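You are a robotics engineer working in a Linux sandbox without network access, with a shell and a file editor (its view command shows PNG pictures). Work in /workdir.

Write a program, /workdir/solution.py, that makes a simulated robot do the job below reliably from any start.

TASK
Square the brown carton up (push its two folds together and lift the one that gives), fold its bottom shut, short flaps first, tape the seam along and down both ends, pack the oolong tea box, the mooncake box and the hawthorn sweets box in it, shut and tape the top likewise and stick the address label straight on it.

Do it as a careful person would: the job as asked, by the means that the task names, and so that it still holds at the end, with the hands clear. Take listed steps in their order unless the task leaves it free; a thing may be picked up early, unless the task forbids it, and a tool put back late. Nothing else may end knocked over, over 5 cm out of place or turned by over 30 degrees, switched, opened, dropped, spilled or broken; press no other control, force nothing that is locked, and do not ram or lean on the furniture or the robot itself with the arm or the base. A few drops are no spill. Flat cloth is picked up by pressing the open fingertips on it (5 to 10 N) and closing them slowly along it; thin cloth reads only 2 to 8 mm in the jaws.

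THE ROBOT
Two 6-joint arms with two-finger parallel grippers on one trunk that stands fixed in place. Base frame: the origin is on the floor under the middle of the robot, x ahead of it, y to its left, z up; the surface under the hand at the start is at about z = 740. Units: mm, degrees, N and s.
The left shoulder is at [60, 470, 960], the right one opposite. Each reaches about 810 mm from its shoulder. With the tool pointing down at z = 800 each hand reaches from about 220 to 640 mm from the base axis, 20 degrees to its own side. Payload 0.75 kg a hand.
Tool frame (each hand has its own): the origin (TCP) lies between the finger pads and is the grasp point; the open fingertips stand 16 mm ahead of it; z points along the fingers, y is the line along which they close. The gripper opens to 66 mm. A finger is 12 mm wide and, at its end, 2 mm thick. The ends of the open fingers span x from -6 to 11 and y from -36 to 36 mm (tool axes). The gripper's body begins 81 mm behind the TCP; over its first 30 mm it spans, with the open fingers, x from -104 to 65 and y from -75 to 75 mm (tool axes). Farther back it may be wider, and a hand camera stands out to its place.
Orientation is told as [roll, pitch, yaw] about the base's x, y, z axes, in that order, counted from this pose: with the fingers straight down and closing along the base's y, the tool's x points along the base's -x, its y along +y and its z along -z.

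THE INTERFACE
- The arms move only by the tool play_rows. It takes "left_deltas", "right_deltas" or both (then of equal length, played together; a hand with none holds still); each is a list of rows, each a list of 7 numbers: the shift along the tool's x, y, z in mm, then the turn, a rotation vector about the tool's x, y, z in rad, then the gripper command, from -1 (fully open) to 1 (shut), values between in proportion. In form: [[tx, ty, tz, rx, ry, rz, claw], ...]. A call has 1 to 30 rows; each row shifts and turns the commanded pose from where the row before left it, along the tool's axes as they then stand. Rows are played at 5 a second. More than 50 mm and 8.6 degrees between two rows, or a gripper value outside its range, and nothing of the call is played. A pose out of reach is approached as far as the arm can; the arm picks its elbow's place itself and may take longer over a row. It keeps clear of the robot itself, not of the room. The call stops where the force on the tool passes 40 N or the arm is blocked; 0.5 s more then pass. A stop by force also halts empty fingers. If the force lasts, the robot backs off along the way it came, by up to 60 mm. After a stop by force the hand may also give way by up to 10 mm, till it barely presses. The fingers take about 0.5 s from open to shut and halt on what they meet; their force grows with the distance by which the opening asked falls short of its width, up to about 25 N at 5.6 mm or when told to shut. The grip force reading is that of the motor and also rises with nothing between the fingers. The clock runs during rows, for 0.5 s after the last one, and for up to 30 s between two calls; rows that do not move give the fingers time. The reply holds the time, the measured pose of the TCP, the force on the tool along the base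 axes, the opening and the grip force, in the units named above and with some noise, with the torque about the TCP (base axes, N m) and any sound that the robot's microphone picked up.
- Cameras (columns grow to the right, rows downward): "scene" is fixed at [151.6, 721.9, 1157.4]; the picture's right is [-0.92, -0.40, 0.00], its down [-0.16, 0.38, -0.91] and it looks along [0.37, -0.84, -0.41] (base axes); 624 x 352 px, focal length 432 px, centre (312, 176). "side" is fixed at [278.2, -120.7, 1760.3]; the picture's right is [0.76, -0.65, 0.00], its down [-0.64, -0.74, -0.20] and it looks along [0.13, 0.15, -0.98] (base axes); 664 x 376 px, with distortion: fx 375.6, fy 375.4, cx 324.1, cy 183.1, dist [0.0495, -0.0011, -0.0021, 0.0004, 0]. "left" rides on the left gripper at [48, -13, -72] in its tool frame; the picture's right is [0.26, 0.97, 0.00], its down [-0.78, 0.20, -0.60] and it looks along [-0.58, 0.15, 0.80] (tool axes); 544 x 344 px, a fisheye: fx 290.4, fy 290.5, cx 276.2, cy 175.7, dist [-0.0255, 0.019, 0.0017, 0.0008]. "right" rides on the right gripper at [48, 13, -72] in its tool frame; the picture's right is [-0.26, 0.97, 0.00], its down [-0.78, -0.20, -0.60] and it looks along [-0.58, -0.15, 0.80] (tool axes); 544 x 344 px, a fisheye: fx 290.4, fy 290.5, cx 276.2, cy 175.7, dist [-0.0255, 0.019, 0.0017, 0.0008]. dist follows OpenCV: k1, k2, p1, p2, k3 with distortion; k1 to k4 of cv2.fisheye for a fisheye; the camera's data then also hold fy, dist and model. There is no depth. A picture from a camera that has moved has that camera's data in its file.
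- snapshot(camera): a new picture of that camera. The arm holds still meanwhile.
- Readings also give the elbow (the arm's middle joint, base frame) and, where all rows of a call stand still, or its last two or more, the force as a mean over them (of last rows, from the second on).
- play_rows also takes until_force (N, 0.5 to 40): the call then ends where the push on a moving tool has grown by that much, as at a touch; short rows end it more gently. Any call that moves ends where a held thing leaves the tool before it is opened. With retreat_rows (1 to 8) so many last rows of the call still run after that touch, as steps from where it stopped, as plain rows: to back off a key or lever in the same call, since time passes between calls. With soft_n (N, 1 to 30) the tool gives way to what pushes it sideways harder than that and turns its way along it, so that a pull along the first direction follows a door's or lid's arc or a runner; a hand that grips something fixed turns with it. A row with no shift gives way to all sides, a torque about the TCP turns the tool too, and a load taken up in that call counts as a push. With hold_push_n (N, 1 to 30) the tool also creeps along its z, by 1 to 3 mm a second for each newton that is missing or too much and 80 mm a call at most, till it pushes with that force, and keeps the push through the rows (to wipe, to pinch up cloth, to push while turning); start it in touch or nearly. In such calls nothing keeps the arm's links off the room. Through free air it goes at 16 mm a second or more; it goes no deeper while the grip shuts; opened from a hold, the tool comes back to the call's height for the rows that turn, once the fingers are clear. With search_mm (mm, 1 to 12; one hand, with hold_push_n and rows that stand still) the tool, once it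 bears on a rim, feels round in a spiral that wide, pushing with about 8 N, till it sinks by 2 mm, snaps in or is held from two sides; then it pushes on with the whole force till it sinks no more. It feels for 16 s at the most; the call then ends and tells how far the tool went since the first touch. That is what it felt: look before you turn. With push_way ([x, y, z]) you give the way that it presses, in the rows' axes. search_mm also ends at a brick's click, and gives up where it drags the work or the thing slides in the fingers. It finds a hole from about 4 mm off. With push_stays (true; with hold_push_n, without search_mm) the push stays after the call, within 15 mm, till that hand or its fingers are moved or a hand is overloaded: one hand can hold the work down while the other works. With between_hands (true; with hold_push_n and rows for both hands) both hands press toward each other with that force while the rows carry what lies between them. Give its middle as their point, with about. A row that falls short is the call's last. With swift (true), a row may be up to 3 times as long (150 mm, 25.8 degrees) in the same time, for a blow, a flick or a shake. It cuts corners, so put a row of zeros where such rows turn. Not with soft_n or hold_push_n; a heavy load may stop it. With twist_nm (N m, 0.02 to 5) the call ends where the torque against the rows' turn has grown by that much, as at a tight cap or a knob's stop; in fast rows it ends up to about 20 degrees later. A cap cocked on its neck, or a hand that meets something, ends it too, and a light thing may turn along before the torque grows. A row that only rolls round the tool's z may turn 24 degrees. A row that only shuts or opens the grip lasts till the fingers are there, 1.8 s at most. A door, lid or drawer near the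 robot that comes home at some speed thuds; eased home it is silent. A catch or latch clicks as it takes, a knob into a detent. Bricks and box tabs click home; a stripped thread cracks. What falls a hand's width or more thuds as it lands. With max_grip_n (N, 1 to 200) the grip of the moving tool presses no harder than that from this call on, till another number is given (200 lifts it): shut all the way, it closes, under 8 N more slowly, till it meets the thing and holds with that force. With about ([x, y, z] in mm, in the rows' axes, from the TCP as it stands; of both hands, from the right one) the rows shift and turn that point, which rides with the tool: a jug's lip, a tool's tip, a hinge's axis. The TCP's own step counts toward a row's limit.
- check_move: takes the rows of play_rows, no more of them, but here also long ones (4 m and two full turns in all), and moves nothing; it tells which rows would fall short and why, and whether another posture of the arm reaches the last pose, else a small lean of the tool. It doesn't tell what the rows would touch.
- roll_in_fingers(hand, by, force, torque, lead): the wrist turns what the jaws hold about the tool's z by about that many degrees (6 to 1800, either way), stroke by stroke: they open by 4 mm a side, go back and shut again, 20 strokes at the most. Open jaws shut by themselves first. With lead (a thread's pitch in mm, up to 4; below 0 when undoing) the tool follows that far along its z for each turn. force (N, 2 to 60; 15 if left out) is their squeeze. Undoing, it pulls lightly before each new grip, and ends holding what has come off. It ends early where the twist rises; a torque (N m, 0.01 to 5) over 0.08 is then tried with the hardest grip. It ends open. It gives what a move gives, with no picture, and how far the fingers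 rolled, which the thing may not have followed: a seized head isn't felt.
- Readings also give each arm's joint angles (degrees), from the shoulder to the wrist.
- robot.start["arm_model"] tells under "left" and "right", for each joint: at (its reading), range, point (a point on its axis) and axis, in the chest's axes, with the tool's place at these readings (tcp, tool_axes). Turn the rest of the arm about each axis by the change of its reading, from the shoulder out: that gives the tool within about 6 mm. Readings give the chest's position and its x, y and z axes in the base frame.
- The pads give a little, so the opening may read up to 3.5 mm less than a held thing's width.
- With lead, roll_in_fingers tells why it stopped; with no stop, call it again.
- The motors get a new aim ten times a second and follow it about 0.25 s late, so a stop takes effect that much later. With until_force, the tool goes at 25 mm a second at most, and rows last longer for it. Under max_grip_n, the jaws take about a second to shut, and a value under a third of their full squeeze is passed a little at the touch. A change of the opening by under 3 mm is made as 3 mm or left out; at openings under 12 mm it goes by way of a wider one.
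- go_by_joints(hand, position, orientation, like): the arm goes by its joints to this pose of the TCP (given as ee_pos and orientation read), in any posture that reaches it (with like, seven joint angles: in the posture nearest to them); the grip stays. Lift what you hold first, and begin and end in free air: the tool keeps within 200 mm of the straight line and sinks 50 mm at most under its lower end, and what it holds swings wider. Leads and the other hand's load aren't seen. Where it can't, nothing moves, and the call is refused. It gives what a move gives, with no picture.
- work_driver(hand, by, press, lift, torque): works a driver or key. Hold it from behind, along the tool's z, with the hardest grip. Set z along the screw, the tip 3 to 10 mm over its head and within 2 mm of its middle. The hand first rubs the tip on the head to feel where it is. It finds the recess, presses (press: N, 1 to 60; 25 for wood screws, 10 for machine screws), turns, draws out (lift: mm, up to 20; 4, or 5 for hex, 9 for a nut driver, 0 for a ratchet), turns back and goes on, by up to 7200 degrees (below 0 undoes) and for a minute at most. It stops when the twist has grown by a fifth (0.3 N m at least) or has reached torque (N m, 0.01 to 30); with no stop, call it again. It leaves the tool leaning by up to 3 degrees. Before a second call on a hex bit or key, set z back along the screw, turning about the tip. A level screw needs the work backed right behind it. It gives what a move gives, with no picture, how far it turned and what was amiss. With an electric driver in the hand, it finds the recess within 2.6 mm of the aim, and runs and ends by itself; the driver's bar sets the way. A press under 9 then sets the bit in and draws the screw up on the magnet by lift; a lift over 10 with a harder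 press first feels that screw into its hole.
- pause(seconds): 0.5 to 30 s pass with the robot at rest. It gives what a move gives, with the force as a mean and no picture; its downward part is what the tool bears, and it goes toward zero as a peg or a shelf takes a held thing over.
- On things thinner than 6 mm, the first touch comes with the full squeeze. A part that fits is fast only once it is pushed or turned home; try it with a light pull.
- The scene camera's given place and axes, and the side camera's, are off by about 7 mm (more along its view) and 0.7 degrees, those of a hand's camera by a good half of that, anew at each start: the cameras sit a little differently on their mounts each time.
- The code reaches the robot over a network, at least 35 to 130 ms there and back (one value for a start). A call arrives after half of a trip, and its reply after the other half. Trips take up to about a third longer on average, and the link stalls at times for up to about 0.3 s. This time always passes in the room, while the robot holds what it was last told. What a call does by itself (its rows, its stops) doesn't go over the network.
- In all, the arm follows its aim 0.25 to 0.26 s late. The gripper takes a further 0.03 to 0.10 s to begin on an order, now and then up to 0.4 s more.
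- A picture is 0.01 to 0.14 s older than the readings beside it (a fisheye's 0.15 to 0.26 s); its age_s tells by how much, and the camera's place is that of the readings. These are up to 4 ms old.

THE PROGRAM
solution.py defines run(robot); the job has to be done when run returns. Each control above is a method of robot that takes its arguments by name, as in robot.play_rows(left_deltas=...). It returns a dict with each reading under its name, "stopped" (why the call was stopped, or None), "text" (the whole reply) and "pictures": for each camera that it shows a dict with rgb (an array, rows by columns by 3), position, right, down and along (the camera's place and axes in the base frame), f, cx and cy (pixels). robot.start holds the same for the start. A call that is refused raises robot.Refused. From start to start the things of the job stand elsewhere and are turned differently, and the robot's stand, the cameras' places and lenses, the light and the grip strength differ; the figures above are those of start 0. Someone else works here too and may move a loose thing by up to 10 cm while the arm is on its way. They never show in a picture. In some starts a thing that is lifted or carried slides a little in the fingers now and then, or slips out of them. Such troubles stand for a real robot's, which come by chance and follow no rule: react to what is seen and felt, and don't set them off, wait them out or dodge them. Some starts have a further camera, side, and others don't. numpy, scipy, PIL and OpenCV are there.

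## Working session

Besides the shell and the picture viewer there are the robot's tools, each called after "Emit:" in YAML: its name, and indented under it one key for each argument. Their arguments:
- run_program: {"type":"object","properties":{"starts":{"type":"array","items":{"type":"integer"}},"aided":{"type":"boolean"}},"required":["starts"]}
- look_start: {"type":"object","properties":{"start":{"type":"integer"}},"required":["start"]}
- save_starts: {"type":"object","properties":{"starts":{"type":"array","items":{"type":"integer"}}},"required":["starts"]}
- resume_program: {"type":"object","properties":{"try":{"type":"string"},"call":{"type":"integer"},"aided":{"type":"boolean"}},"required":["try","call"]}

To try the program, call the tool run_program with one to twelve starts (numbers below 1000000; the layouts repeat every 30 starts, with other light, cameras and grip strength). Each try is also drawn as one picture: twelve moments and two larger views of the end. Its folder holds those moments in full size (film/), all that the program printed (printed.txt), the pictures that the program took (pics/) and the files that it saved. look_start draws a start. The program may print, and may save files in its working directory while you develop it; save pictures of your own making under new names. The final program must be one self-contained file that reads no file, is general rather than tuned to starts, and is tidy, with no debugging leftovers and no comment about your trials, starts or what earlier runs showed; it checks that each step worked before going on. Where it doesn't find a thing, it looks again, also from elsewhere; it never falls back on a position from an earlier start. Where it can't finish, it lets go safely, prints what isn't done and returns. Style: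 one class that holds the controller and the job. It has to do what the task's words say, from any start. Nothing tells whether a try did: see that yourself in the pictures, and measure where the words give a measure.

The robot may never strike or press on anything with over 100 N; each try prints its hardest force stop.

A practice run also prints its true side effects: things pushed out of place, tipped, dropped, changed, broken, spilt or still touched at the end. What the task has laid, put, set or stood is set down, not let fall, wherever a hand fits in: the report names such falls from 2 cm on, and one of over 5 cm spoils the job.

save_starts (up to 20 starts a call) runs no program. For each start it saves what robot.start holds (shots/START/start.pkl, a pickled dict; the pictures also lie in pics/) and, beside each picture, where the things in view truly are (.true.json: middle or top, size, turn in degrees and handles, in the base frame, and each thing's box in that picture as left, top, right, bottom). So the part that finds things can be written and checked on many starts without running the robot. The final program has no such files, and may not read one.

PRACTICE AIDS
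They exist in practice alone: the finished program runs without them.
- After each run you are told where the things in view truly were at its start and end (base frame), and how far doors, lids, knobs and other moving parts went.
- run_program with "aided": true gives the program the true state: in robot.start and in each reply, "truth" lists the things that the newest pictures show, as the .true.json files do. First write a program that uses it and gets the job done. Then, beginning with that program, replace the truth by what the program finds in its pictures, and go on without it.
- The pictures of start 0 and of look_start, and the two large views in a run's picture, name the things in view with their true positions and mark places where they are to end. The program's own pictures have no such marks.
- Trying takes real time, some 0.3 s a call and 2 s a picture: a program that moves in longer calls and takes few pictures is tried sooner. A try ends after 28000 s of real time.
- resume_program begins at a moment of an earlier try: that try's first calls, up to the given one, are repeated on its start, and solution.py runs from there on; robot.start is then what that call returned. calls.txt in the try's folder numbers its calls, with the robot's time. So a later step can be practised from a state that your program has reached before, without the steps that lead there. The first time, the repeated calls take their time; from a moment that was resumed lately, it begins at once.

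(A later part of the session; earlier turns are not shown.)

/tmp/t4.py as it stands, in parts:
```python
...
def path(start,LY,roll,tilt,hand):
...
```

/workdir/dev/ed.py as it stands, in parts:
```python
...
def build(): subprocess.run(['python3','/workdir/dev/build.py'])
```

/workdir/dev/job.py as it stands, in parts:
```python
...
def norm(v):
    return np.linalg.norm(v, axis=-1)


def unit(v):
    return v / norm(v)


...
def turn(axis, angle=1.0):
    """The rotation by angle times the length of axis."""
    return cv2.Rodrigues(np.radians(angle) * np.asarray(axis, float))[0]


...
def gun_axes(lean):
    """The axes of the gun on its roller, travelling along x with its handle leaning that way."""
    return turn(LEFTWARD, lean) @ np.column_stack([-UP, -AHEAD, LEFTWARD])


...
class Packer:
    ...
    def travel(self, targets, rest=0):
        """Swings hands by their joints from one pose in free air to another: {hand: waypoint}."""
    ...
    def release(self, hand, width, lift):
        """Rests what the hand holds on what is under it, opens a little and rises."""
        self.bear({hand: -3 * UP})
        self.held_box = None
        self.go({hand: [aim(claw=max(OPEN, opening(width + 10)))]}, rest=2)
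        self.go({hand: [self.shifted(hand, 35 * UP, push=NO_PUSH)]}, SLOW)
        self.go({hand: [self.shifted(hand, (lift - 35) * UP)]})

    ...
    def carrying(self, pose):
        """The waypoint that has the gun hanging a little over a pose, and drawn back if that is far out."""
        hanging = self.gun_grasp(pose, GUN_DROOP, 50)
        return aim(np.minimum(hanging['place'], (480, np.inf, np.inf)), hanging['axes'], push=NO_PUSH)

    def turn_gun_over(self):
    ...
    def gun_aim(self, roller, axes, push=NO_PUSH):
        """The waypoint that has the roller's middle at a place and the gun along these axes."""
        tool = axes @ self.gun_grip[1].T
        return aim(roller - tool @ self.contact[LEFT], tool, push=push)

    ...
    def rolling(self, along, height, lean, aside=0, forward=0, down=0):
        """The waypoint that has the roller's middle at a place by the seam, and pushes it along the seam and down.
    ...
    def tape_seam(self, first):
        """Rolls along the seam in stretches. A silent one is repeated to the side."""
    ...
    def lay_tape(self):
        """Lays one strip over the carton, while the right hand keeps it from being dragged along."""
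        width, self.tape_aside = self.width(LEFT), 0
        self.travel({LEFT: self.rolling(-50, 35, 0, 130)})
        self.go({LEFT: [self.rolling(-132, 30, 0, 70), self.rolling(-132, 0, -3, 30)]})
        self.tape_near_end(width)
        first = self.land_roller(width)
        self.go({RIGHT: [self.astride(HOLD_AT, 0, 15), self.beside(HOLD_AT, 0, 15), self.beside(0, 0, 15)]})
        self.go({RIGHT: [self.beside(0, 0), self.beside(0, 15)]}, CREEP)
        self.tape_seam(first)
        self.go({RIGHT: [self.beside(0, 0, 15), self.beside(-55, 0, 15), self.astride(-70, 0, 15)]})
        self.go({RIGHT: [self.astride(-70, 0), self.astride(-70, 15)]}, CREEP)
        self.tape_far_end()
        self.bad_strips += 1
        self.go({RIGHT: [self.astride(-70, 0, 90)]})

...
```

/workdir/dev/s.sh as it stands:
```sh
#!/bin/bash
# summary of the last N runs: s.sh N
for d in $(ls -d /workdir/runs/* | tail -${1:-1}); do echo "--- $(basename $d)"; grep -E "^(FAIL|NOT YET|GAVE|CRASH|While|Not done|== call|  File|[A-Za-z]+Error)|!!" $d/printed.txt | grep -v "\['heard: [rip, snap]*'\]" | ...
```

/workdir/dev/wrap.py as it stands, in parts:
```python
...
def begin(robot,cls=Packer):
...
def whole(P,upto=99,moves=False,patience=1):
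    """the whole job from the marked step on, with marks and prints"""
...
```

```bash
cd /workdir; cat > /tmp/e.py <<'E'
import sys; sys.path.insert(0,'dev'); from ed import *
rep('60_tape',"""        return aim(np.minimum(hanging['place'], (480, np.inf, np.inf)), hanging['axes'], push=NO_PUSH)
""","""        outward = (hanging['place'] - SHOULDER[LEFT]) * (1, 1, 0)
        return aim(hanging['place'] - unit(outward) * max(0, norm(outward) - 425), hanging['axes'], push=NO_PUSH)
""")
rep('60_tape',"""        self.travel({LEFT: self.rolling(-50, 35, 0, 130)})
""","""        self.travel({LEFT: self.gun_aim(vec(350, 270, TABLE + 140), turn(UP, 75) @ gun_axes(0))})
        self.travel({LEFT: self.rolling(-50, 35, 0, 130)})
""")
build()
E
python3 /tmp/e.py; cat > dev/d.sh <<'E'
#!/bin/bash
# filtered dry run
cd /workdir; n=$1; shift
(python3 dev/dry3.py $n ${@:-$(seq 0 14)} > /tmp/d1.txt 2>&1 & [ -z "$1" ] && python3 dev/dry3.py $n $(seq 15 29) > /tmp/d2.txt 2>&1 || : > /tmp/d2.txt; wait)
cat /tmp/d1.txt /tmp/d2.txt | sed -E 's/arms [0-9]+ <tape_seam[^>]*>//; s/room -4[0-9] <release[^>]*>//; s/t=[0-9]+ calls [0-9]+ pics [0-9]+//; s/array//g' | grep -E "<|FAIL|Error|File" | cut -c1-220
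E
chmod +x dev/d.sh; time dev/d.sh 13; cat dev/src/50_carton.py
```

```text
0 stick the la  arms 31 joint 27 q6 23 room 2 <label:1852.stick_label:1842 ('r', 86, ([ 188., -111.,  837.]))>
1 stick the la  arms 31 joint 29 q6 23 room 2 <label:1852.stick_label:1842 ('r', 86, ([ 188., -111.,  837.]))>
2 stick the la  arms 31 joint 10 q6 23 room 2 <label:1852.stick_label:1842 ('r', 86, ([ 188., -111.,  837.]))>
3 stick the la  arms 31 joint 24 q6 23 room 2 <label:1852.stick_label:1842 ('r', 86, ([ 188., -111.,  837.]))>
4 stick the la  arms 31 joint 25 q6 23 room 2 <label:1852.stick_label:1842 ('r', 86, ([ 188., -111.,  837.]))>
5 stick the la  arms 31 joint 32 q6 23 room 2 <label:1852.stick_label:1842 ('r', 86, ([ 188., -111.,  837.]))>
6 stick the la  arms 31 joint 20 q6 23 room 2 <label:1852.stick_label:1842 ('r', 86, ([ 188., -111.,  837.]))>
7 stick the la  arms 31 joint 28 q6 23 room 2 <label:1852.stick_label:1842 ('r', 86, ([ 188., -111.,  837.]))>
8 stick the la  arms 31 joint 28 q6 23 room 2 <label:1852.stick_label:1842 ('r', 86, ([ 188., -111.,  837.]))>
9 stick the la  arms 31 joint 27 q6 23 room 2 <label:1852.stick_label:1842 ('r', 86, ([ 188., -111.,  837.]))>
10 stick the la  arms 31 joint 9 q6 23 room 2 <label:1852.stick_label:1842 ('r', 86, ([ 188., -111.,  837.]))>
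11 pack the moo  arms 198 joint 20 q6 32 room 6 <shift_box:1040.take_box:979 ('r', 17, ([ 620., -289.,  821.]))>
11 stick the la  arms 31 joint 24 q6 23 room 2 <label:1852.stick_label:1842 ('r', 86, ([ 188., -111.,  837.]))>
12 square the c  arms 113 joint 31 q6 31 room 6 <square:1180.raise_walls:1238 ('l', 50, ([420., 280., 804.]))>
12 turn the car  arms 148 joint 24 q6 22 room 7 <turn_over:1406 ('l', 147, ([306., 294., 843.]))>
12 stick the la  arms 31 joint 21 q6 23 room 2 <label:1852.stick_label:1842 ('r', 86, ([ 188., -111.,  837.]))>
13 stick the la  arms 31 joint 31 q6 23 room 2 <label:1852.stick_label:1842 ('r', 86, ([ 188., -111.,  837.]))>
14 stick the la  arms 31 joint 27 q6 23 room 2 <label:1852.stick_label:1842 ('r', 86, ([ 188., -111.,  837.]))>
15 stick the la  arms 31 joint 2 <label:1851.take_label:1817 ('r', ([ -56.,   68.,   51., -103.,  -80.,  153.]))> q6 23 room 2 <label:1852.stick_label:1842 ('r', 86, ([ 188., -111.,  837.]))>
16 stick the la  arms 31 joint 11 q6 23 room -48 <label:1851.take_label:1820 ('r', 29, ([ 189., -317.,  787.]))>
17 stick the la  arms 31 joint 29 q6 23 room 2 <label:1852.stick_label:1842 ('r', 86, ([ 188., -111.,  837.]))>
18 stick the la  arms 31 joint 23 q6 23 room 2 <label:1852.stick_label:1842 ('r', 86, ([ 188., -111.,  837.]))>
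19 stick the la  arms 31 joint 15 q6 23 room 2 <label:1852.stick_label:1842 ('r', 86, ([ 188., -111.,  837.]))>
20 pack the haw  arms 215 joint 6 q6 10 room 7 <shift_box:1040.take_box:979 ('r', 16, ([ 575., -194.,  822.]))>
20 stick the la  arms 31 joint 32 q6 23 room 2 <label:1852.stick_label:1842 ('r', 86, ([ 188., -111.,  837.]))>
21 turn the car  arms 148 joint 24 q6 22 room 7 <turn_over:1406 ('l', 147, ([306., 294., 843.]))>
21 stick the la  arms 31 joint 23 q6 23 room 2 <label:1852.stick_label:1842 ('r', 86, ([ 188., -111.,  837.]))>
22 stick the la  arms 31 joint 29 q6 23 room 2 <label:1852.stick_label:1842 ('r', 86, ([ 188., -111.,  837.]))>
23 stick the la  arms 31 joint 32 q6 23 room 2 <label:1852.stick_label:1842 ('r', 86, ([ 188., -111.,  837.]))>
24 stick the la  arms 31 joint 30 q6 23 room 2 <label:1852.stick_label:1842 ('r', 86, ([ 188., -111.,  837.]))>
25 square the c  arms 113 joint 23 q6 14 room 4 <square:1180.raise_walls:1238 ('l', 46, ([402., 364., 802.]))>
25 stand it on   arms 182 joint 22 q6 27 room 8 <stand_up:1268 ('l', 20, ([183.,  97., 843.]))>
25 stick the la  arms 31 joint 18 q6 23 room 2 <label:1852.stick_label:1842 ('r', 86, ([ 188., -111.,  837.]))>
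26 stick the la  arms 31 joint 9 q6 23 room 2 <label:1852.stick_label:1842 ('r', 86, ([ 188., -111.,  837.]))>
27 stick the la  arms 31 joint 28 q6 23 room 2 <label:1852.stick_label:1842 ('r', 86, ([ 188., -111.,  837.]))>
28 stick the la  arms 31 joint 24 q6 23 room 2 <label:1852.stick_label:1842 ('r', 86, ([ 188., -111.,  837.]))>
29 stick the la  arms 31 joint 20 q6 23 room 2 <label:1852.stick_label:1842 ('r', 86, ([ 188., -111.,  837.]))>
    # -------------------------------------------------------------------- the opened carton

    def find_carton(self, form, guesses, hands=HANDS):
        """Finds the opened carton, whose shape is form(*angles), from guesses (x, y, heading, *angles).

        An angle that is guessed as 90 or 180 is held there.
        """
        def finder(views):
            found = []
            for moved, guess in itertools.product((False, True), guesses):
                if moved:
                    guess = search_near(views, form(*guess[3:]), guess, CARTON_COLOURS)
                spread = (15, 15, 8, *np.where(np.isin(guess[3:].round(1), (90, 180)), .001, 10))
                found.append(fit(lambda v: placed(form(*v[3:]), v), guess, spread, views, CARTON_COLOURS))
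                if found[-1][1] > .85 or len(found) >= len(guesses) and max(entry[1] for entry in found) > .7:
                    break
            values, support = max(found, key=lambda entry: entry[1])
            return (form(*values[3:]), values) if support > .6 else None

        self.things['carton'] = self.insist(finder, 'carton', hands)
        return self.things['carton'][1]

    def find_standing(self, *flaps, near=None, hands=HANDS):
        """Finds the standing carton. flaps are guesses of its upper flaps' angles."""
        near = self.things['carton'][1] if near is None else near
        return self.find_carton(lambda *upper: standing_carton(self.level, upper),
                                [vec(*near[:3], *upper) for upper in flaps or [near[3:]]], hands)

    def square(self):
        """Opens the flat or half open carton into a tube."""
        if self.things['carton'][0] is FLAT:
            self.lay_out()
            flat = self.things['carton'][1]
            self.things['carton'] = lying_carton(2), vec(*placed(-70 * AHEAD, flat)[:2], flat[2], 0)
        self.raise_walls(self.things['carton'][1], *[(10, 33), (7, 29), (13, 37)][self.attempt % 3])

    def is_square(self):
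        shape, pose = self.things['carton']
        if shape is not FLAT:
            pushed = vec(*placed(130 * AHEAD, pose)[:2], pose[2], 88)
            corner = self.find_carton(lying_carton, [pushed, *(vec(*pose[:3], angle) for angle in (2, 25, 50))])[3]
            if 8 < corner < 140:
                return corner > 82
        self.find_again('carton')
        return False

    def raise_walls(self, pose, left_tilt, right_tilt):
        """Pushes the two folds together, swings the one that gives up, and presses it well past the square."""
        across, start = heading(pose[2]), pose[3]
        ground = {hand: 0 for hand in HANDS}

        def spoke(angle):
            return across * cos(angle) + UP * sin(angle)

        def fingers(angle, gap=0, lift=0, squeeze=0, swing=0, weight=0):
            """Late in the swing the left hand pushes the lower wall on, under the fold."""
            push = swing * spoke(angle + 90) - squeeze * spoke(angle)
            slid = 140 * max(0, cos(75) - cos(angle))
            tilts = (np.interp(angle, (30, 80, 115), (left_tilt, 28, 46)),
                     np.interp(angle, (30, 60, 90, 115), (right_tilt, 45, 35, 15)))
            height = 12 * sin(tilts[0]) + np.interp(angle, (0, 45, 75), (0, 2, 12))
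            foot = placed(vec(slid - 100 - gap - 3 * sin(angle), 0, height + lift), pose)
            fold = placed(vec(slid + 100, 0, 3 + 5 * cos(angle) + lift), pose) + (140 + gap) * spoke(angle)
            block = -push * (1, 1, 0) + min(3, slid) * across - np.interp(angle, (20, 60), (5, 0)) * UP * (lift == 0)
            return {LEFT: tip_aim(foot + ground[LEFT], facing(pose[2], tilts[0]), opening(20), block, -1),
                    RIGHT: tip_aim(fold + ground[RIGHT], facing(pose[2] + 180, tilts[1]), opening(20), push - UP * weight, -1)}

        def both(*stages):
            return {hand: [stage[hand] for stage in stages] for hand in HANDS}

        def swinging(*angles):
            return both(*(fingers(angle, 0, 0, np.interp(angle, (20, 60, 90, 115), (20, 13, 9, 12)),
                                  np.interp(angle, (80, 115), (5, 8))) for angle in angles))

        def gripped():
            """Whether the carton is between the hands: a finger that has slipped off runs ahead."""
            return (self.lag(LEFT) - self.lag(RIGHT)) @ across < 38

        def pressing(angles, weight):
            """From where the right hand is, past the square, along the arc of the fold."""
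            place = self.pose(RIGHT)[0]
            first = 90 + np.degrees(np.arccos(np.clip((place[2] - TABLE - 22) / 140, .7, .95)))
            return [aim(place + 140 * (spoke(angle) - spoke(first)), push=-weight * UP) for angle in angles]

        self.travel(fingers(start, 14, 100))
        self.go(both(fingers(start, 14, 15)), rest=1)
        self.settle(*HANDS, within=2)
        self.go(both(fingers(start, 14, -5)), CREEP, rest=2)
        ground.update({hand: UP * (np.clip(self.lag(hand)[2], 0, 9) - 7) for hand in (HANDS if start < 4 else (LEFT,))})
        self.go(both(fingers(start, 14, weight=3), fingers(start, squeeze=6, weight=4),
                     fingers(start, squeeze=20 if start < 10 else 12, weight=4)), CREEP, rest=1)
        if (gripped() and self.move(swinging(start + 6, start + 14, start + 22), CREEP, rest=1) and gripped()
                and self.move(swinging(*np.linspace(min(start + 30, 117), 117, 10)), 55, rest=1)):
            self.move({RIGHT: [aim(self.pose(RIGHT)[0], push=-12 * UP)]}, CREEP)
            self.move({LEFT: [self.shifted(LEFT, rise * UP - back * across, push=NO_PUSH)
                              for rise, back in ((0, 0), (5, 30), (110, 125))]}, SLOW)
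            self.move({RIGHT: pressing((134,), 12)}, CREEP, rest=1)
            self.bear({RIGHT: -14 * UP})
            self.wait(18)
            self.move({RIGHT: [*pressing((125, 112, 100), 4), aim(push=NO_PUSH)]}, CREEP)
            self.go({RIGHT: [self.shifted(RIGHT, 30 * UP + 15 * across), self.shifted(RIGHT, 70 * UP + 120 * across)]})
        else:
            self.move({hand: [self.shifted(hand, 15 * UP - 30 * SIDE[hand] * across, push=NO_PUSH),
                              self.shifted(hand, 120 * UP - 60 * SIDE[hand] * across)] for hand in HANDS}, SLOW)

    def stand_up(self):
        """Pinches the upper flap of the lying carton and sets the carton on its far end."""
        pose = self.things['carton'][1]
        start = vec(*placed(70 * cos(pose[3]) * AHEAD, pose)[:2], wrap(pose[2] + 180))
        skew = np.clip(55 - start[2], -18, 18)
        grip = frame(vec(sin(skew), 0, -cos(skew)), -LEFTWARD)

        def holding(tipped, lead=0, lift=0, back=0, claw=None):
            spot = STANDING_POSE + (start - STANDING_POSE) * tipped / 90
            middle = placed(UP * (ON_FLAPS * cos(tipped) + 73 * sin(tipped) + lift), spot)
            axes = turn(UP, spot[2]) @ turn(AHEAD, lead - tipped) @ grip
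            flap = turn(UP, spot[2]) @ turn(AHEAD, -tipped) @ vec(0, -71.5, LONG_HINGE + 24)
            return aim(middle + flap - back * axes[:, 2] * (1, 1, tipped < 45), axes, claw)

        steep = np.interp(start[0], (380, 425), (9, 0))  # to stay over the shelf
        self.travel({LEFT: holding(90, 30 + steep / 2, 90, 100, OPEN)})
        self.go({LEFT: [holding(90, 24 + steep / 2, 12, 95), holding(90, 18 + steep, 5, 45)]})
        self.go({LEFT: [holding(90, 10 + steep, 2)]}, SLOW, rest=1)
        self.settle(LEFT, within=2)
        self.pinch(LEFT)
        self.go({LEFT: [holding(tipped, steep * tipped / 90, 30) for tipped in range(75, -1, -15)]})
        self.go({LEFT: [holding(0, 2, -1)]}, CREEP, rest=1)
        self.go({LEFT: [aim(claw=opening(36))]}, rest=2)
        self.go({LEFT: [self.shifted(LEFT, -95 * self.goal[LEFT]['axes'][:, 2])]})

    def pinch(self, hand):
        self.go({hand: [aim(claw=SHUT)]}, rest=5, max_grip_n=200)
        if not self.holds(hand, 4, 2):
            raise RuntimeError('the flap is not between the fingers')

    def is_standing(self):
        """Whether the carton stands on its open flaps, or still lies."""
        lying, self.level = self.things['carton'][1], ON_FLAPS
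        pose = self.find_carton(lambda *angles: standing_carton(ON_FLAPS, angles) if angles[1:] else lying_carton(*angles),
                                [vec(*STANDING_POSE, *STRAIGHT), lying, vec(*STANDING_POSE - (0, 0, 180), lying[3])])
        return len(pose) > 4

    def at_flap(self, wall, angle, radius, gap, along=0):
        """A point gap outside an upper flap that stands at an angle, and the flap's outward normal.

        wall is the outward direction of the flap's wall in the carton's axes.
        """
        pose = self.things['carton'][1]
        half, hinge = (100, SHORT_HINGE) if wall[0] else (70, LONG_HINGE)
        normal = wall * cos(angle) + UP * sin(angle)
        point = wall * (half - radius * sin(angle)) + UP * (self.level + hinge + radius * cos(angle))
        point = point + gap * normal + along * (LEFTWARD if wall[0] else AHEAD)
        return placed(point, pose), turn(UP, pose[2]) @ normal

    def place_carton(self, target):
        """Pinches the left flap of the standing carton and moves the carton to a pose.

        A flap that is spread wide is lifted by the closing fingers, which keeps the hand off the shelf.
        """
        for _ in range(4):
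            pose = self.things['carton'][1]
            if norm(pose[:2] - target[:2]) < 12 and abs(pose[2] - target[2]) < 4:
                return
            angle = pose[5] + np.clip(-45 - pose[5], 0, 17)
            axes = turn(UP, pose[2]) @ turn(AHEAD, angle) @ facing(180, 0)
            place, _ = self.at_flap(LEFTWARD, angle, 35, 1.5)
            self.travel({LEFT: aim(place - 110 * axes[:, 2], axes, OPEN)})
            self.go({LEFT: [aim(place - 60 * axes[:, 2])]})
            self.go({LEFT: [aim(place)]}, SLOW, rest=1)
            self.pinch(LEFT)
            swing = turn(UP, target[2] - pose[2])
            end = placed(0 * UP, target) + swing @ (place - placed(0 * UP, pose))
            self.go({LEFT: [aim(place + 6 * UP), aim(end + 6 * UP, swing @ axes), aim(end)]}, SLOW, rest=1)
            self.go({LEFT: [aim(claw=opening(50))]}, rest=2)
            self.go({LEFT: [self.shifted(LEFT, -90 * self.goal[LEFT]['axes'][:, 2])]})
            self.find_standing(near=vec(*target, *pose[3:]))
        raise RuntimeError('the carton does not come into place')

    def fold_short_flaps(self, hold):
        """Folds both short flaps in as far as they go and holds them there, so that they stay level."""
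        angle_of = self.things['carton'][1][2]

        def finger(hand, angle, radius=50, gap=5, force=0):
            tilt = np.interp(angle, (95, 140), (25, 13))
            place, normal = self.at_flap(SIDE[hand] * AHEAD, angle, radius, gap, -20)
            axes = turn(UP, angle_of) @ turn(LEFTWARD, tilt * SIDE[hand]) @ facing(-90, 12)
            return tip_aim(place, axes, SHUT, -force * normal)

        self.travel({hand: finger(hand, 0, 130, 40) for hand in HANDS})
        self.go({hand: [finger(hand, 0, 48, 25)] for hand in HANDS})
        self.go({hand: [finger(hand, 0, 48), *(finger(hand, angle, force=7) for angle in range(13, 144, 13))]
                 for hand in HANDS}, SLOW, rest=1)
        self.go({hand: [finger(hand, 146, force=11)] for hand in HANDS}, SLOW)
        self.wait(hold)
        self.go({hand: [finger(hand, 130), finger(hand, 105), finger(hand, 80), finger(hand, 30, 110)]
                 for hand in HANDS})

    def fold_long_flaps(self):
        """Folds both long flaps shut and leaves the right hand holding them down astride the seam."""
        pose = self.things['carton'][1]
        start = {LEFT: pose[5], RIGHT: pose[3]}
        axes = {LEFT: facing(pose[2] - 110, 45), RIGHT: facing(pose[2] + 40, 45)}

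        def finger(hand, angle, radius=52, gap=0, force=0):
            gap += 8 + np.interp(angle, (-60, -20, 0), (8, 0, 0))
            place, normal = self.at_flap(SIDE[hand] * LEFTWARD, angle, radius, gap, 68)
            return tip_aim(place, axes[hand], SHUT, -force * normal)

        self.travel({hand: finger(hand, start[hand], 105, 60) for hand in HANDS})
        self.go({hand: [finger(hand, start[hand], gap=25)] for hand in HANDS})
        self.go({hand: [finger(hand, start[hand]),
                        *(finger(hand, angle, force=max(4, angle / 10)) for angle in np.linspace(start[hand], 90, 11)[1:])]
                 for hand in HANDS}, SLOW, rest=1)
        self.bear({hand: -9 * UP for hand in HANDS})
        if max(self.pose(hand)[0][2] - finger(hand, 90)['place'][2] for hand in HANDS) > 9:
            raise RuntimeError('the long flaps do not lie flat')
        self.go({RIGHT: [self.shifted(RIGHT, 9 * UP, push=NO_PUSH), self.astride(HOLD_AT, 0, 9), aim()]}, CREEP)
        self.go({RIGHT: [self.astride(HOLD_AT, 15)]}, CREEP, rest=1)
        self.go({LEFT: [self.shifted(LEFT, 100 * UP + 60 * heading(pose[2] + 90), push=NO_PUSH)]})

    def astride(self, along, force, lift=0):
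        """The waypoint of the right hand with a fingertip on each side of the seam."""
        pose = self.things['carton'][1]
        return tip_aim(placed(vec(along, 0, self.level + ON_BOTTOM + lift), pose), facing(pose[2] + 40, 45),
                       opening(60), -force * UP, 1)

    def turn_over(self):
        """Pushes the carton clear of the shelf and rolls it on by quarter turns, squeezed between its long walls.

        The right hand's shut fingers are the pivot. The left hand's two fingertips bear and turn
        the carton, for which they must stand nearly square on its wall.
        """
        pose = self.things['carton'][1]
        start, done = pose[:3], 90 if len(pose) == 4 and pose[3] > 45 else 0

        def squeezing(hand, rolled, wrist=0, lift=0, gap=0, force=0, pushed=1):
            spot = start + (ROLLING_POSE - start) * pushed
            if hand == LEFT:
                tilt = 52 + 31 * pushed
                axes = turn(UP, spot[2]) @ turn(LEFTWARD, wrist) @ facing(-90, tilt)
            else:
                tilt, axes = 52, facing(90 + spot[2] / 8, 52)
            place = vec(0, SIDE[hand] * (73 + gap + 6 * cos(tilt)), pivot_height(rolled) + lift + 13 * (1 - pushed))
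            push = -force * SIDE[hand] * heading(spot[2] + 90)
            return tip_aim(placed(place, spot), axes, OPEN if hand == LEFT else SHUT, push)

        def both(*stages):
            return {hand: [squeezing(hand, *stage) for stage in stages] for hand in HANDS}

        near = squeezing(LEFT, done, lift=60, gap=45, pushed=0)
        self.travel({RIGHT: squeezing(RIGHT, done, lift=90, gap=50, pushed=0)})
        self.by_joints(LEFT, inverse(LEFT, near['place'], near['axes'], ROLLING_POSTURE))
        self.go(both((done, 0, 0, 15, 0, 0)))
        self.go(both(*((done, 0, 0, 0, 4, pushed) for pushed in (0, .3, .6)), (done, 0, 0, 0, 2), (done, 0, 0, 12)), CREEP)
        for first in range(done, 180, 90):
            last = first + 90
            self.go(both((first, 0, 0, 15), (first, first, 0, 12)), rest=1)
            self.settle(*HANDS, within=2)
            self.go(both((first, first), (first, first, 0, 0, SQUEEZE)), CREEP, rest=1)
            self.go(both(*((first + part, first - part, 20, 0, SQUEEZE) for part in range(0, 91, 15))), SLOW)
            self.go(both((last, first - 90, -2, 0, SQUEEZE), (last, first - 90), (last, first - 90, 0, 15)), CREEP)
        self.go(both((180, 0, 70, 35, 0, .8), (180, 0, 140, 50, 0, .6)))

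    def is_upright(self):
        """Whether the carton stands on its taped bottom, or on an end wall, or still on its open flaps."""
        guesses = [vec(*ROLLING_POSE, rolled) for rolled in (180, 90, 0)]
        pose = self.find_carton(rolled_carton, [*guesses, vec(*self.things['carton'][1][:3], 0)])
        if pose[3] > 135:
            self.level = ON_BOTTOM
            self.things['carton'] = standing_carton(ON_BOTTOM, STRAIGHT), vec(*pose[:3], *STRAIGHT)
        return pose[3] > 135

    def spread_flaps(self):
        """Bends both long flaps outward, so that a hand fits into the carton."""
        def finger(hand, angle, radius=52, gap=0, force=0):
            gap += np.interp(angle, (-20, 0), (4, 9))
            place, normal = self.at_flap(SIDE[hand] * LEFTWARD, angle, radius, -gap)
            axes = facing(self.things['carton'][1][2] + 90 + 90 * SIDE[hand], 32, np.interp(angle, (-100, -40), (-18, 0)))
            return tip_aim(place, axes, SHUT, force * normal)

        self.place_carton(WORK_POSE)
        bends = np.linspace(-12, -106 - 12 * min(self.attempt, 2), 9)
        self.travel({hand: finger(hand, 0, 130, 10) for hand in HANDS})
        self.go({hand: [finger(hand, 0, gap=10)] for hand in HANDS}, SLOW)
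        self.go({hand: [finger(hand, 0), *(finger(hand, angle, force=9) for angle in bends)] for hand in HANDS},
                SLOW, rest=1)
        self.wait(4)
        self.go({hand: [finger(hand, -95), finger(hand, -70), finger(hand, -45), finger(hand, -35, 130)] for hand in HANDS})

    def is_spread(self):
        pose = self.find_standing(*((right, 0, left, 0) for right, left in [(-60, -60), (-35, -35), (-60, 0), (0, -60), (0, 0)]))
        return max(pose[3], pose[5]) < -50
real	1m33.248s
user	3m2.583s
sys	0m1.509s
```

```bash
cd /workdir; cat dev/src/70_pack.py dev/src/80_label.py; cat > solution.py <<'E'
import sys; sys.path.insert(0,'/workdir/dev')
from wrap import *
def run(robot):
    P=begin(robot); whole(P,patience=2)
E
```

```text
    # ------------------------------------------------------------------------------ packing

    def packing_grip(self, name):
        """An upright grip on the middle of a box that lies flat, with the box moved first if it has none."""
        for _ in range(6):
            self.find_again(name)
            for grip in self.box_grips(name, (PACKING_TILT,)):
                if abs(grip[1][0]) < 1:
                    return grip
            self.shift_box(name, norm(PLAN - PACKING_POSE[RIGHT][:2]) < 250)
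        raise RuntimeError(f'there is no way to take the {name}')

    def find_packed(self, name, views):
        """Where views show a box inside the carton, in the carton's frame, or None."""
        colour, size = BOXES[name]
        floor = FLOOR + PACKED_AT[name][1]
        spots = corners(np.arange(-95, 96, 5), np.arange(-65, 66, 5), (floor + size[2],))
        points = placed(spots, self.things['carton'][1])
        seen = max((lookup(view['colour'], project(view, points), UNSEEN) == colour for view in views), key=np.sum)
        return spots[seen].mean(0) if 25 * seen.sum() > size[0] * size[1] / 4 else None

    def pack_box(self, name):
        """Sets a box down across the carton.

        The hand only just fits between the short flaps, so for a place off the middle it leans toward the middle.
        """
        grip = self.packing_grip(name)
        hand = grip[0]
        self.place_carton(PACKING_POSE[hand])
        pose = self.things['carton'][1]
        along, rest = PACKED_AT[name]
        _, width, height = np.ptp(self.things[name][0], axis=(0, 1))
        if rest:
            along = np.clip(np.mean([spot[0] for spot in self.packed.values()]), -8, 8)

        def inside(side, lift):
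            axes = turn(UP, pose[2]) @ turn(LEFTWARD, -PACKING_ROLL * np.sign(PACKED_AT[name][0]))
            return aim(placed(vec(along, 3 * side, FLOOR + rest + height + lift), pose),
                       axes @ facing(90 * side, PACKING_TILT))

        def roll(waypoint):
            return inverse(hand, waypoint['place'], waypoint['axes'])[5]

        taking = roll(self.gripping(grip, self.things[name][1]))
        side = min((1, -1), key=lambda side: abs(roll(inside(side, 0)) - taking) + 9 * max(0, abs(roll(inside(side, 0))) - 160))
        above = 190 - FLOOR - rest
        raised = self.gripping(grip, (*PARKING[hand], self.things[name][1][2]), 195)
        if not self.take_box(name, grip):
            raise RuntimeError(f'the {name} is not in the hand')
        self.travel({hand: raised})
        self.travel({hand: inside(side, above)})
        self.go({hand: [inside(side, 95)]}, SLOW, rest=1)
        self.settle(hand)
        self.go({hand: [inside(side, 2)]}, CREEP, rest=1)
        self.release(hand, width - 2, above)

    def is_packed(self, name):
        """Whether a box is in the carton, or else on the table."""
        self.find_standing()

        def finder(views):
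            spot = self.find_packed(name, views)
            return self.find_box(name, views) if spot is None else (None, spot)

        shape, place = self.insist(finder, name)
        if shape is None:
            self.packed[name] = place
            del self.things[name]
        return shape is None
    # -------------------------------------------------------------------------------- label

    def pinching(self, place, angle, tilt, claw=None):
        """A waypoint of the right hand with one finger over the other, pointing to a heading and tilted down."""
        return aim(place, turn(UP, angle) @ turn(LEFTWARD, tilt) @ frame(AHEAD, -UP), claw)

    def take_label(self):
        """Pinches the label's free end and draws the label off its feeder."""
        self.find_again('feeder')
        pose = self.things['feeder'][1]

        def at(along, lift, claw=None):
            return self.pinching(placed(vec(along - 55, 0, 75 + lift), pose), pose[2], 16, claw)

        start = at(-45, 110)
        self.go({RIGHT: [aim(claw=opening(30))]})
        self.by_joints(RIGHT, inverse(RIGHT, start['place'], start['axes'], LABEL_POSTURE))
        self.go({RIGHT: [at(-40, 4)]}, SLOW, rest=1)
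        self.settle(RIGHT)
        self.go({RIGHT: [at(0, 2)]}, CREEP, rest=1)
        self.settle(RIGHT)
        self.go({RIGHT: [aim(claw=SHUT)]}, rest=5, max_grip_n=200)
        self.go({RIGHT: [at(-40, 10), at(-100, 35)]}, CREEP)
        self.go({RIGHT: [at(-100, 140)]})

    def stick_label(self):
        """Lays the label on the carton, far end first. The left hand holds it while the right one lets go."""
        pose = self.things['carton'][1]
        top = 2 * ON_BOTTOM

        def laying(angle, lift=0):
            place = placed(vec(57 - 113 * cos(angle), LABEL_ASIDE, top + 113 * sin(angle) + lift), pose)
            return self.pinching(place, pose[2], 24)

        def pressing(along, lift, force=0):
            return tip_aim(placed(vec(along, LABEL_ASIDE, top + lift), pose), facing(pose[2] - 90, 25), opening(0), -force * UP, 1)

        self.go({RIGHT: [laying(42, 25)]}, rest=2)
        self.settle(RIGHT, within=2)
        self.travel({LEFT: pressing(25, 130)})
        self.go({RIGHT: [laying(angle) for angle in (42, 32, 22, 14, 7)]}, CREEP, rest=1)
        self.go({LEFT: [pressing(25, 15)]})
        self.go({LEFT: [pressing(25, 0), pressing(25, 0, 12)]}, CREEP, rest=1)
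        self.go({RIGHT: [aim(claw=opening(12))]}, rest=2)
        self.go({RIGHT: [self.shifted(RIGHT, 5 * UP - 60 * heading(pose[2]))]}, CREEP)
        self.go({RIGHT: [self.shifted(RIGHT, 110 * UP - 20 * heading(pose[2]))]})
        self.retire(RIGHT)
        for along in (-10, -45, 45):
            self.go({LEFT: [self.shifted(LEFT, 25 * UP, push=NO_PUSH), pressing(along, 20)]}, SLOW)
            self.go({LEFT: [pressing(along, 0), pressing(along, 0, 10)]}, CREEP, rest=2)
        self.go({LEFT: [pressing(45, 100)]})

    def label(self):
        self.take_label()
        self.stick_label()

    def is_labelled(self):
        """Whether the label lies on the carton, parallel to the seam."""
        pose = self.find_standing(FOLDED)
        shape = LABEL + UP * (2 * ON_BOTTOM - 76)
        for post in [REST, *ELSEWHERE]:
            guess = vec(*placed(LABEL_ASIDE * LEFTWARD, pose)[:2], pose[2])
            seen, support = fit(lambda v: placed(shape, v), guess, (15, 15, 10), self.look_from(post), (WHITE,))
            if support > .5:
                return abs(seen[2] - pose[2]) < 10
        return False
```

Emit:
run_program:
  starts: [16,25,7]
  aided: true

```text
start 16: the program ran to its end; ended at 974 s after 615 calls; force stops 0; side effects: parcel is still touched; picture: runs/108_start16/film.png
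truly, at the start (base frame, mm): brown carton middle [489.0, 154.0, 742.0], turned -89.0 degrees; oolong tea box middle [384.0, -142.0, 760.0], turned -139.0 degrees; brown carton inside top [445.0, 154.0, 813.0], turned -89.0 degrees; mooncake box middle [327.0, 2.0, 758.0], turned -73.0 degrees; hawthorn sweets box middle [308.0, -294.0, 756.0], turned -141.0 degrees; address label middle [420.0, -327.0, 815.0], turned -87.0 degrees; brown carton left bottom flap middle [407.0, 183.0, 748.0], turned to 0.0 degrees (shut 90.0, open 0.0); brown carton front bottom flap middle [403.0, 153.0, 742.0], turned to 0.0 degrees (shut 90.0, open 0.0); brown carton left wall middle [489.0, 184.0, 748.0], turned to 2.0 degrees (shut 90.0, open 0.0); brown carton back bottom flap middle [404.0, 13.0, 751.0], turned to 0.0 degrees (shut 90.0, open 0.0); brown carton left top flap middle [571.0, 185.0, 748.0], turned to 0.0 degrees (shut 90.0, open 0.0); red tape gun middle [437.0, 385.0, 769.0], turned 15.0 degrees; brown carton back wall middle [491.0, 14.0, 751.0], turned to 178.0 degrees (shut 90.0, open 0.0); brown carton front top flap middle [576.0, 155.0, 742.0], turned to 0.0 degrees (shut 90.0, open 0.0); label feeder middle [446.0, -326.0, 777.0], turned -87.0 degrees; brown carton back top flap middle [577.0, 15.0, 751.0], turned to 0.0 degrees (shut 90.0, open 0.0)
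truly, at the end (base frame, mm): brown carton middle [241.0, 184.0, 792.0], turned 49.0 degrees; address label middle [317.0, -294.0, 1008.0], turned -162.0 degrees; brown carton right top flap middle [340.0, 187.0, 839.0], turned to 89.9 degrees (shut 90.0, open 0.0); brown carton front top flap middle [268.0, 160.0, 843.0], turned to 90.2 degrees (shut 90.0, open 0.0); brown carton right wall middle [363.0, 214.0, 792.0], turned to 88.7 degrees (shut 90.0, open 0.0); brown carton back top flap middle [324.0, 115.0, 843.0], turned to 90.2 degrees (shut 90.0, open 0.0); label feeder middle [446.0, -326.0, 777.0], turned -87.0 degrees; brown carton left top flap middle [252.0, 88.0, 839.0], turned to 89.9 degrees (shut 90.0, open 0.0); red tape gun middle [442.0, 392.0, 769.0], turned 13.0 degrees; brown carton back wall middle [351.0, 92.0, 792.0], turned to 91.3 degrees (shut 90.0, open 0.0); brown carton left wall middle [229.0, 61.0, 792.0], turned to 88.7 degrees (shut 90.0, open 0.0)
truly, parts that move: brown carton left bottom flap turns from 90 (shut) to 0 (open) degrees: 0 at the start, 0 to 143.8 on the way, 89.7 at the end; brown carton front bottom flap turns from 90 (shut) to 0 (open) degrees: 0 at the start, -0.2 to 90.4 on the way, 90 at the end; brown carton left wall turns from 90 (shut) to 0 (open) degrees: 2 at the start, 2 to 135 on the way, 88.7 at the end; brown carton back bottom flap turns from 90 (shut) to 0 (open) degrees: 0 at the start, -7.1 to 90.4 on the way, 90 at the end; brown carton left top flap turns from 90 (shut) to 0 (open) degrees: 0 at the start, 0 to 141.5 on the way, 89.9 at the end; brown carton back wall turns from 90 (shut) to 0 (open) degrees: 178 at the start, 45 to 178 on the way, 91.3 at the end; brown carton front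 top flap turns from 90 (shut) to 0 (open) degrees: 0 at the start, -109.5 to 90.4 on the way, 90.2 at the end; brown carton back top flap turns from 90 (shut) to 0 (open) degrees: 0 at the start, -114.9 to 90.3 on the way, 90.2 at the end

start 25: the program ran to its end; ended at 245 s after 148 calls; force stops 1, the hardest at 40 N; side effects: none; picture: runs/108_start25/film.png
truly, at the start (base frame, mm): brown carton middle [411.0, 148.0, 742.0], turned -80.0 degrees; oolong tea box middle [296.0, -173.0, 760.0], turned -18.0 degrees; brown carton inside top [367.0, 140.0, 813.0], turned -80.0 degrees; mooncake box middle [519.0, -315.0, 758.0], turned 9.0 degrees; hawthorn sweets box middle [381.0, -387.0, 756.0], turned 14.0 degrees; address label middle [466.0, -172.0, 815.0], turned -61.0 degrees; label feeder middle [488.0, -159.0, 777.0], turned -61.0 degrees; brown carton right bottom flap middle [360.0, -34.0, 744.0], turned to -0.0 degrees (shut 90.0, open 0.0); brown carton back bottom flap middle [351.0, -5.0, 751.0], turned to 0.0 degrees (shut 90.0, open 0.0); brown carton right wall middle [441.0, -20.0, 744.0], turned to 2.0 degrees (shut 90.0, open 0.0); brown carton back wall middle [436.0, 10.0, 751.0], turned to 178.0 degrees (shut 90.0, open 0.0); brown carton front bottom flap middle [326.0, 132.0, 742.0], turned to 0.0 degrees (shut 90.0, open 0.0); brown carton left bottom flap middle [325.0, 163.0, 748.0], turned to 0.0 degrees (shut 90.0, open 0.0); brown carton left wall middle [406.0, 177.0, 748.0], turned to 2.0 degrees (shut 90.0, open 0.0); brown carton back top flap middle [521.0, 25.0, 751.0], turned to 0.0 degrees (shut 90.0, open 0.0); brown carton left top flap middle [487.0, 192.0, 748.0], turned to 0.0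 degrees (shut 90.0, open 0.0)
truly, at the end (base frame, mm): brown carton middle [375.0, 80.0, 742.0], turned -100.0 degrees; oolong tea box middle [337.0, -281.0, 760.0], turned 30.0 degrees; brown carton inside top [331.0, 88.0, 813.0], turned -100.0 degrees; mooncake box middle [519.0, -315.0, 758.0], turned 9.0 degrees; hawthorn sweets box middle [381.0, -387.0, 756.0], turned 14.0 degrees; address label middle [466.0, -172.0, 815.0], turned -61.0 degrees; brown carton left bottom flap middle [304.0, 156.0, 803.0], turned to -0.0 degrees (shut 90.0, open 0.0); brown carton left wall middle [385.0, 142.0, 803.0], turned to 56.2 degrees (shut 90.0, open 0.0); brown carton back bottom flap middle [277.0, 18.0, 862.0], turned to 0.1 degrees (shut 90.0, open 0.0); brown carton back wall middle [362.0, 3.0, 862.0], turned to 123.8 degrees (shut 90.0, open 0.0); brown carton left top flap middle [467.0, 128.0, 803.0], turned to -0.0 degrees (shut 90.0, open 0.0); brown carton right wall middle [352.0, -58.0, 801.0], turned to 56.2 degrees (shut 90.0, open 0.0); brown carton right bottom flap middle [270.0, -45.0, 801.0], turned to 0.0 degrees (shut 90.0, open 0.0); brown carton right top flap middle [433.0, -72.0, 801.0], turned to 0.0 degrees (shut 90.0, open 0.0); brown carton back top flap middle [447.0, -11.0, 862.0], turned to 0.5 degrees (shut 90.0, open 0.0); label feeder middle [488.0, -159.0, 777.0], turned -61.0 degrees
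truly, parts that move: brown carton right bottom flap turns from 90 (shut) to 0 (open) degrees: -0 at the start, -0 to -0 on the way, 0 at the end; brown carton back bottom flap turns from 90 (shut) to 0 (open) degrees: 0 at the start, 0 to 0.1 on the way, 0.1 at the end; brown carton right wall turns from 90 (shut) to 0 (open) degrees: 2 at the start, 2 to 114.9 on the way, 56.2 at the end; brown carton back wall turns from 90 (shut) to 0 (open) degrees: 178 at the start, 65.1 to 178 on the way, 123.8 at the end; brown carton front bottom flap turns from 90 (shut) to 0 (open) degrees: 0 at the start, 0 to 0.3 on the way, 0.3 at the end; brown carton left bottom flap turns from 90 (shut) to 0 (open) degrees: 0 at the start, 0 to 0 on the way, -0 at the end; brown carton left wall turns from 90 (shut) to 0 (open) degrees: 2 at the start, 2 to 114.9 on the way, 56.2 at the end; brown carton back top flap turns from 90 (shut) to 0 (open) degrees: 0 at the start, 0 to 0.5 on the way, 0.5 at the end

start 7: the program ran to its end; ended at 398 s after 261 calls; force stops 0; side effects: none; picture: runs/108_start7/film.png
truly, at the start (base frame, mm): brown carton middle [420.0, 109.0, 742.0], turned -88.0 degrees; oolong tea box middle [336.0, -268.0, 760.0], turned 60.0 degrees; brown carton inside top [375.0, 107.0, 813.0], turned -88.0 degrees; mooncake box middle [459.0, -354.0, 758.0], turned 76.0 degrees; hawthorn sweets box middle [320.0, -436.0, 756.0], turned -87.0 degrees; address label middle [651.0, -282.0, 815.0], turned -79.0 degrees; brown carton left bottom flap middle [336.0, 135.0, 748.0], turned to 0.0 degrees (shut 90.0, open 0.0); brown carton front bottom flap middle [334.0, 105.0, 742.0], turned to 0.0 degrees (shut 90.0, open 0.0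); brown carton left wall middle [419.0, 139.0, 748.0], turned to 2.0 degrees (shut 90.0, open 0.0); brown carton back bottom flap middle [339.0, -35.0, 751.0], turned to 0.0 degrees (shut 90.0, open 0.0); brown carton back wall middle [426.0, -31.0, 751.0], turned to 178.0 degrees (shut 90.0, open 0.0); brown carton right bottom flap middle [345.0, -65.0, 744.0], turned to -0.0 degrees (shut 90.0, open 0.0); brown carton left top flap middle [501.0, 142.0, 748.0], turned to 0.0 degrees (shut 90.0, open 0.0); brown carton front top flap middle [506.0, 112.0, 742.0], turned to 0.0 degrees (shut 90.0, open 0.0); brown carton right wall middle [427.0, -62.0, 744.0], turned to 2.0 degrees (shut 90.0, open 0.0); brown carton back top flap middle [512.0, -28.0, 751.0], turned to 0.0 degrees (shut 90.0, open 0.0)
truly, at the end (base frame, mm): brown carton middle [293.0, 89.0, 861.0], turned -139.0 degrees; oolong tea box middle [301.0, -279.0, 760.0], turned 120.0 degrees; brown carton inside top [340.0, 35.0, 906.0], turned -139.0 degrees; mooncake box middle [459.0, -354.0, 758.0], turned 76.0 degrees; hawthorn sweets box middle [320.0, -436.0, 756.0], turned -87.0 degrees; address label middle [651.0, -282.0, 815.0], turned -79.0 degrees; brown carton left bottom flap middle [388.0, 77.0, 908.0], turned to 90.0 degrees (shut 90.0, open 0.0); brown carton front bottom flap middle [316.0, 62.0, 912.0], turned to 90.3 degrees (shut 90.0, open 0.0); brown carton left wall middle [415.0, 100.0, 861.0], turned to 88.1 degrees (shut 90.0, open 0.0); brown carton right bottom flap middle [289.0, -11.0, 908.0], turned to 90.0 degrees (shut 90.0, open 0.0); brown carton back bottom flap middle [360.0, 5.0, 912.0], turned to 90.3 degrees (shut 90.0, open 0.0); brown carton right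 wall middle [262.0, -34.0, 861.0], turned to 88.1 degrees (shut 90.0, open 0.0); brown carton back wall middle [384.0, -22.0, 861.0], turned to 91.9 degrees (shut 90.0, open 0.0); brown carton left top flap middle [415.0, 100.0, 779.0], turned to -0.0 degrees (shut 90.0, open 0.0); brown carton front top flap middle [293.0, 88.0, 775.0], turned to 1.3 degrees (shut 90.0, open 0.0); brown carton right top flap middle [261.0, -33.0, 779.0], turned to 0.0 degrees (shut 90.0, open 0.0)
truly, parts that move: brown carton left bottom flap turns from 90 (shut) to 0 (open) degrees: 0 at the start, 0 to 143.1 on the way, 90 at the end; brown carton front bottom flap turns from 90 (shut) to 0 (open) degrees: 0 at the start, -0.1 to 90.5 on the way, 90.3 at the end; brown carton left wall turns from 90 (shut) to 0 (open) degrees: 2 at the start, 2 to 135 on the way, 88.1 at the end; brown carton back bottom flap turns from 90 (shut) to 0 (open) degrees: 0 at the start, -8.2 to 90.4 on the way, 90.3 at the end; brown carton back wall turns from 90 (shut) to 0 (open) degrees: 178 at the start, 45 to 178 on the way, 91.9 at the end; brown carton right bottom flap turns from 90 (shut) to 0 (open) degrees: -0 at the start, -0 to 142.6 on the way, 90 at the end; brown carton left top flap turns from 90 (shut) to 0 (open) degrees: 0 at the start, 0 to 0 on the way, -0 at the end; brown carton front top flap turns from 90 (shut) to 0 (open) degrees: 0 at the start, -0.5 to 8.4 on the way, 1.3 at the end
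```

```bash
cd /workdir; dev/s.sh 3
```

```text
--- 108_start16
[36 find things] 
 !!#45 ['stopped in row 5 (right hand): held thing left tool; commanded pose is now measured one']
[118 laid] [140 square carton] [154 stand it on end] [268 shut and tape bottom] [279 put tape gun back] [303 turn carton over] [326 spread top flaps] [375 pack oolong tea box] [411 pack mooncake box] [445 pack hawthorn sweets box] [541 shut and tape top] 
 !!#557 ["right hand out of reach, approached as far as arm can: row 12 (row 12: arm would meet robot's body; short by 7.0 mm and 0.0 degrees)"]
 !!#558 ["right hand out of reach, approached as far as arm can: row 1 (row 1: arm would meet robot's body; short by 18.0 mm and 0.0 degrees)"]
 !!#564 ["right hand out of reach, approached as far as arm can: row 10 (row 10: arm would meet robot's body; short by 7.0 mm and 0.0 degrees)"]
 !!#568 ["right hand out of reach, approached as far as arm can: row 8 (row 8: arm would meet robot's body; short by 6.0 mm and 0.0 degrees)"]
 !!#569 ["right hand out of reach, approached as far as arm can: row 1 (row 1: arm would meet robot's body; short by 21.0 mm and 1.0 degrees)"]
[604 stick label on] [615 put tape gun back] 
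--- 108_start25
[36 find things] [94 laid] 
 !!#100 ['stopped in row 28 (right hand): force on tool passed its limit at 40 N (the readings are from after stop); commanded pose is now measured one']
NOT YET #108 square carton
NOT YET #127 square carton
NOT YET #148 square carton
GAVE UP early

--- 108_start7
[36 find things] [56 laid] [79 square carton] [93 stand it on end] 
 !!#170 ['heard: thud', 'stopped in row 13 (left hand): held thing left tool; commanded pose is now measured one']
FAIL #170 shut and tape bottom RuntimeError('the arm was stopped (stopped in row 13 (left hand): held thing left tool; commanded pose is now measured one)') [('seal', 1721), ('return_gun', 1653), ('travel', 747), ('go', 685)]
[192 shut and tape bottom] 
FAIL #201 put tape gun back RuntimeError('the left hand does not reach [531. 119. 901.]') [('grip_handle', 1459), ('travel', 747), ('go', 684), ('move', 656)]
NOT YET #215 put tape gun back
FAIL #224 put tape gun back RuntimeError('the left hand does not reach [531. 119. 901.]') [('grip_handle', 1459), ('travel', 747), ('go', 684), ('move', 656)]
NOT YET #238 put tape gun back
FAIL #247 put tape gun back RuntimeError('the left hand does not reach [531. 119. 901.]') [('grip_handle', 1459), ('travel', 747), ('go', 684), ('move', 656)]
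NOT YET #261 put tape gun back
GAVE UP early
```

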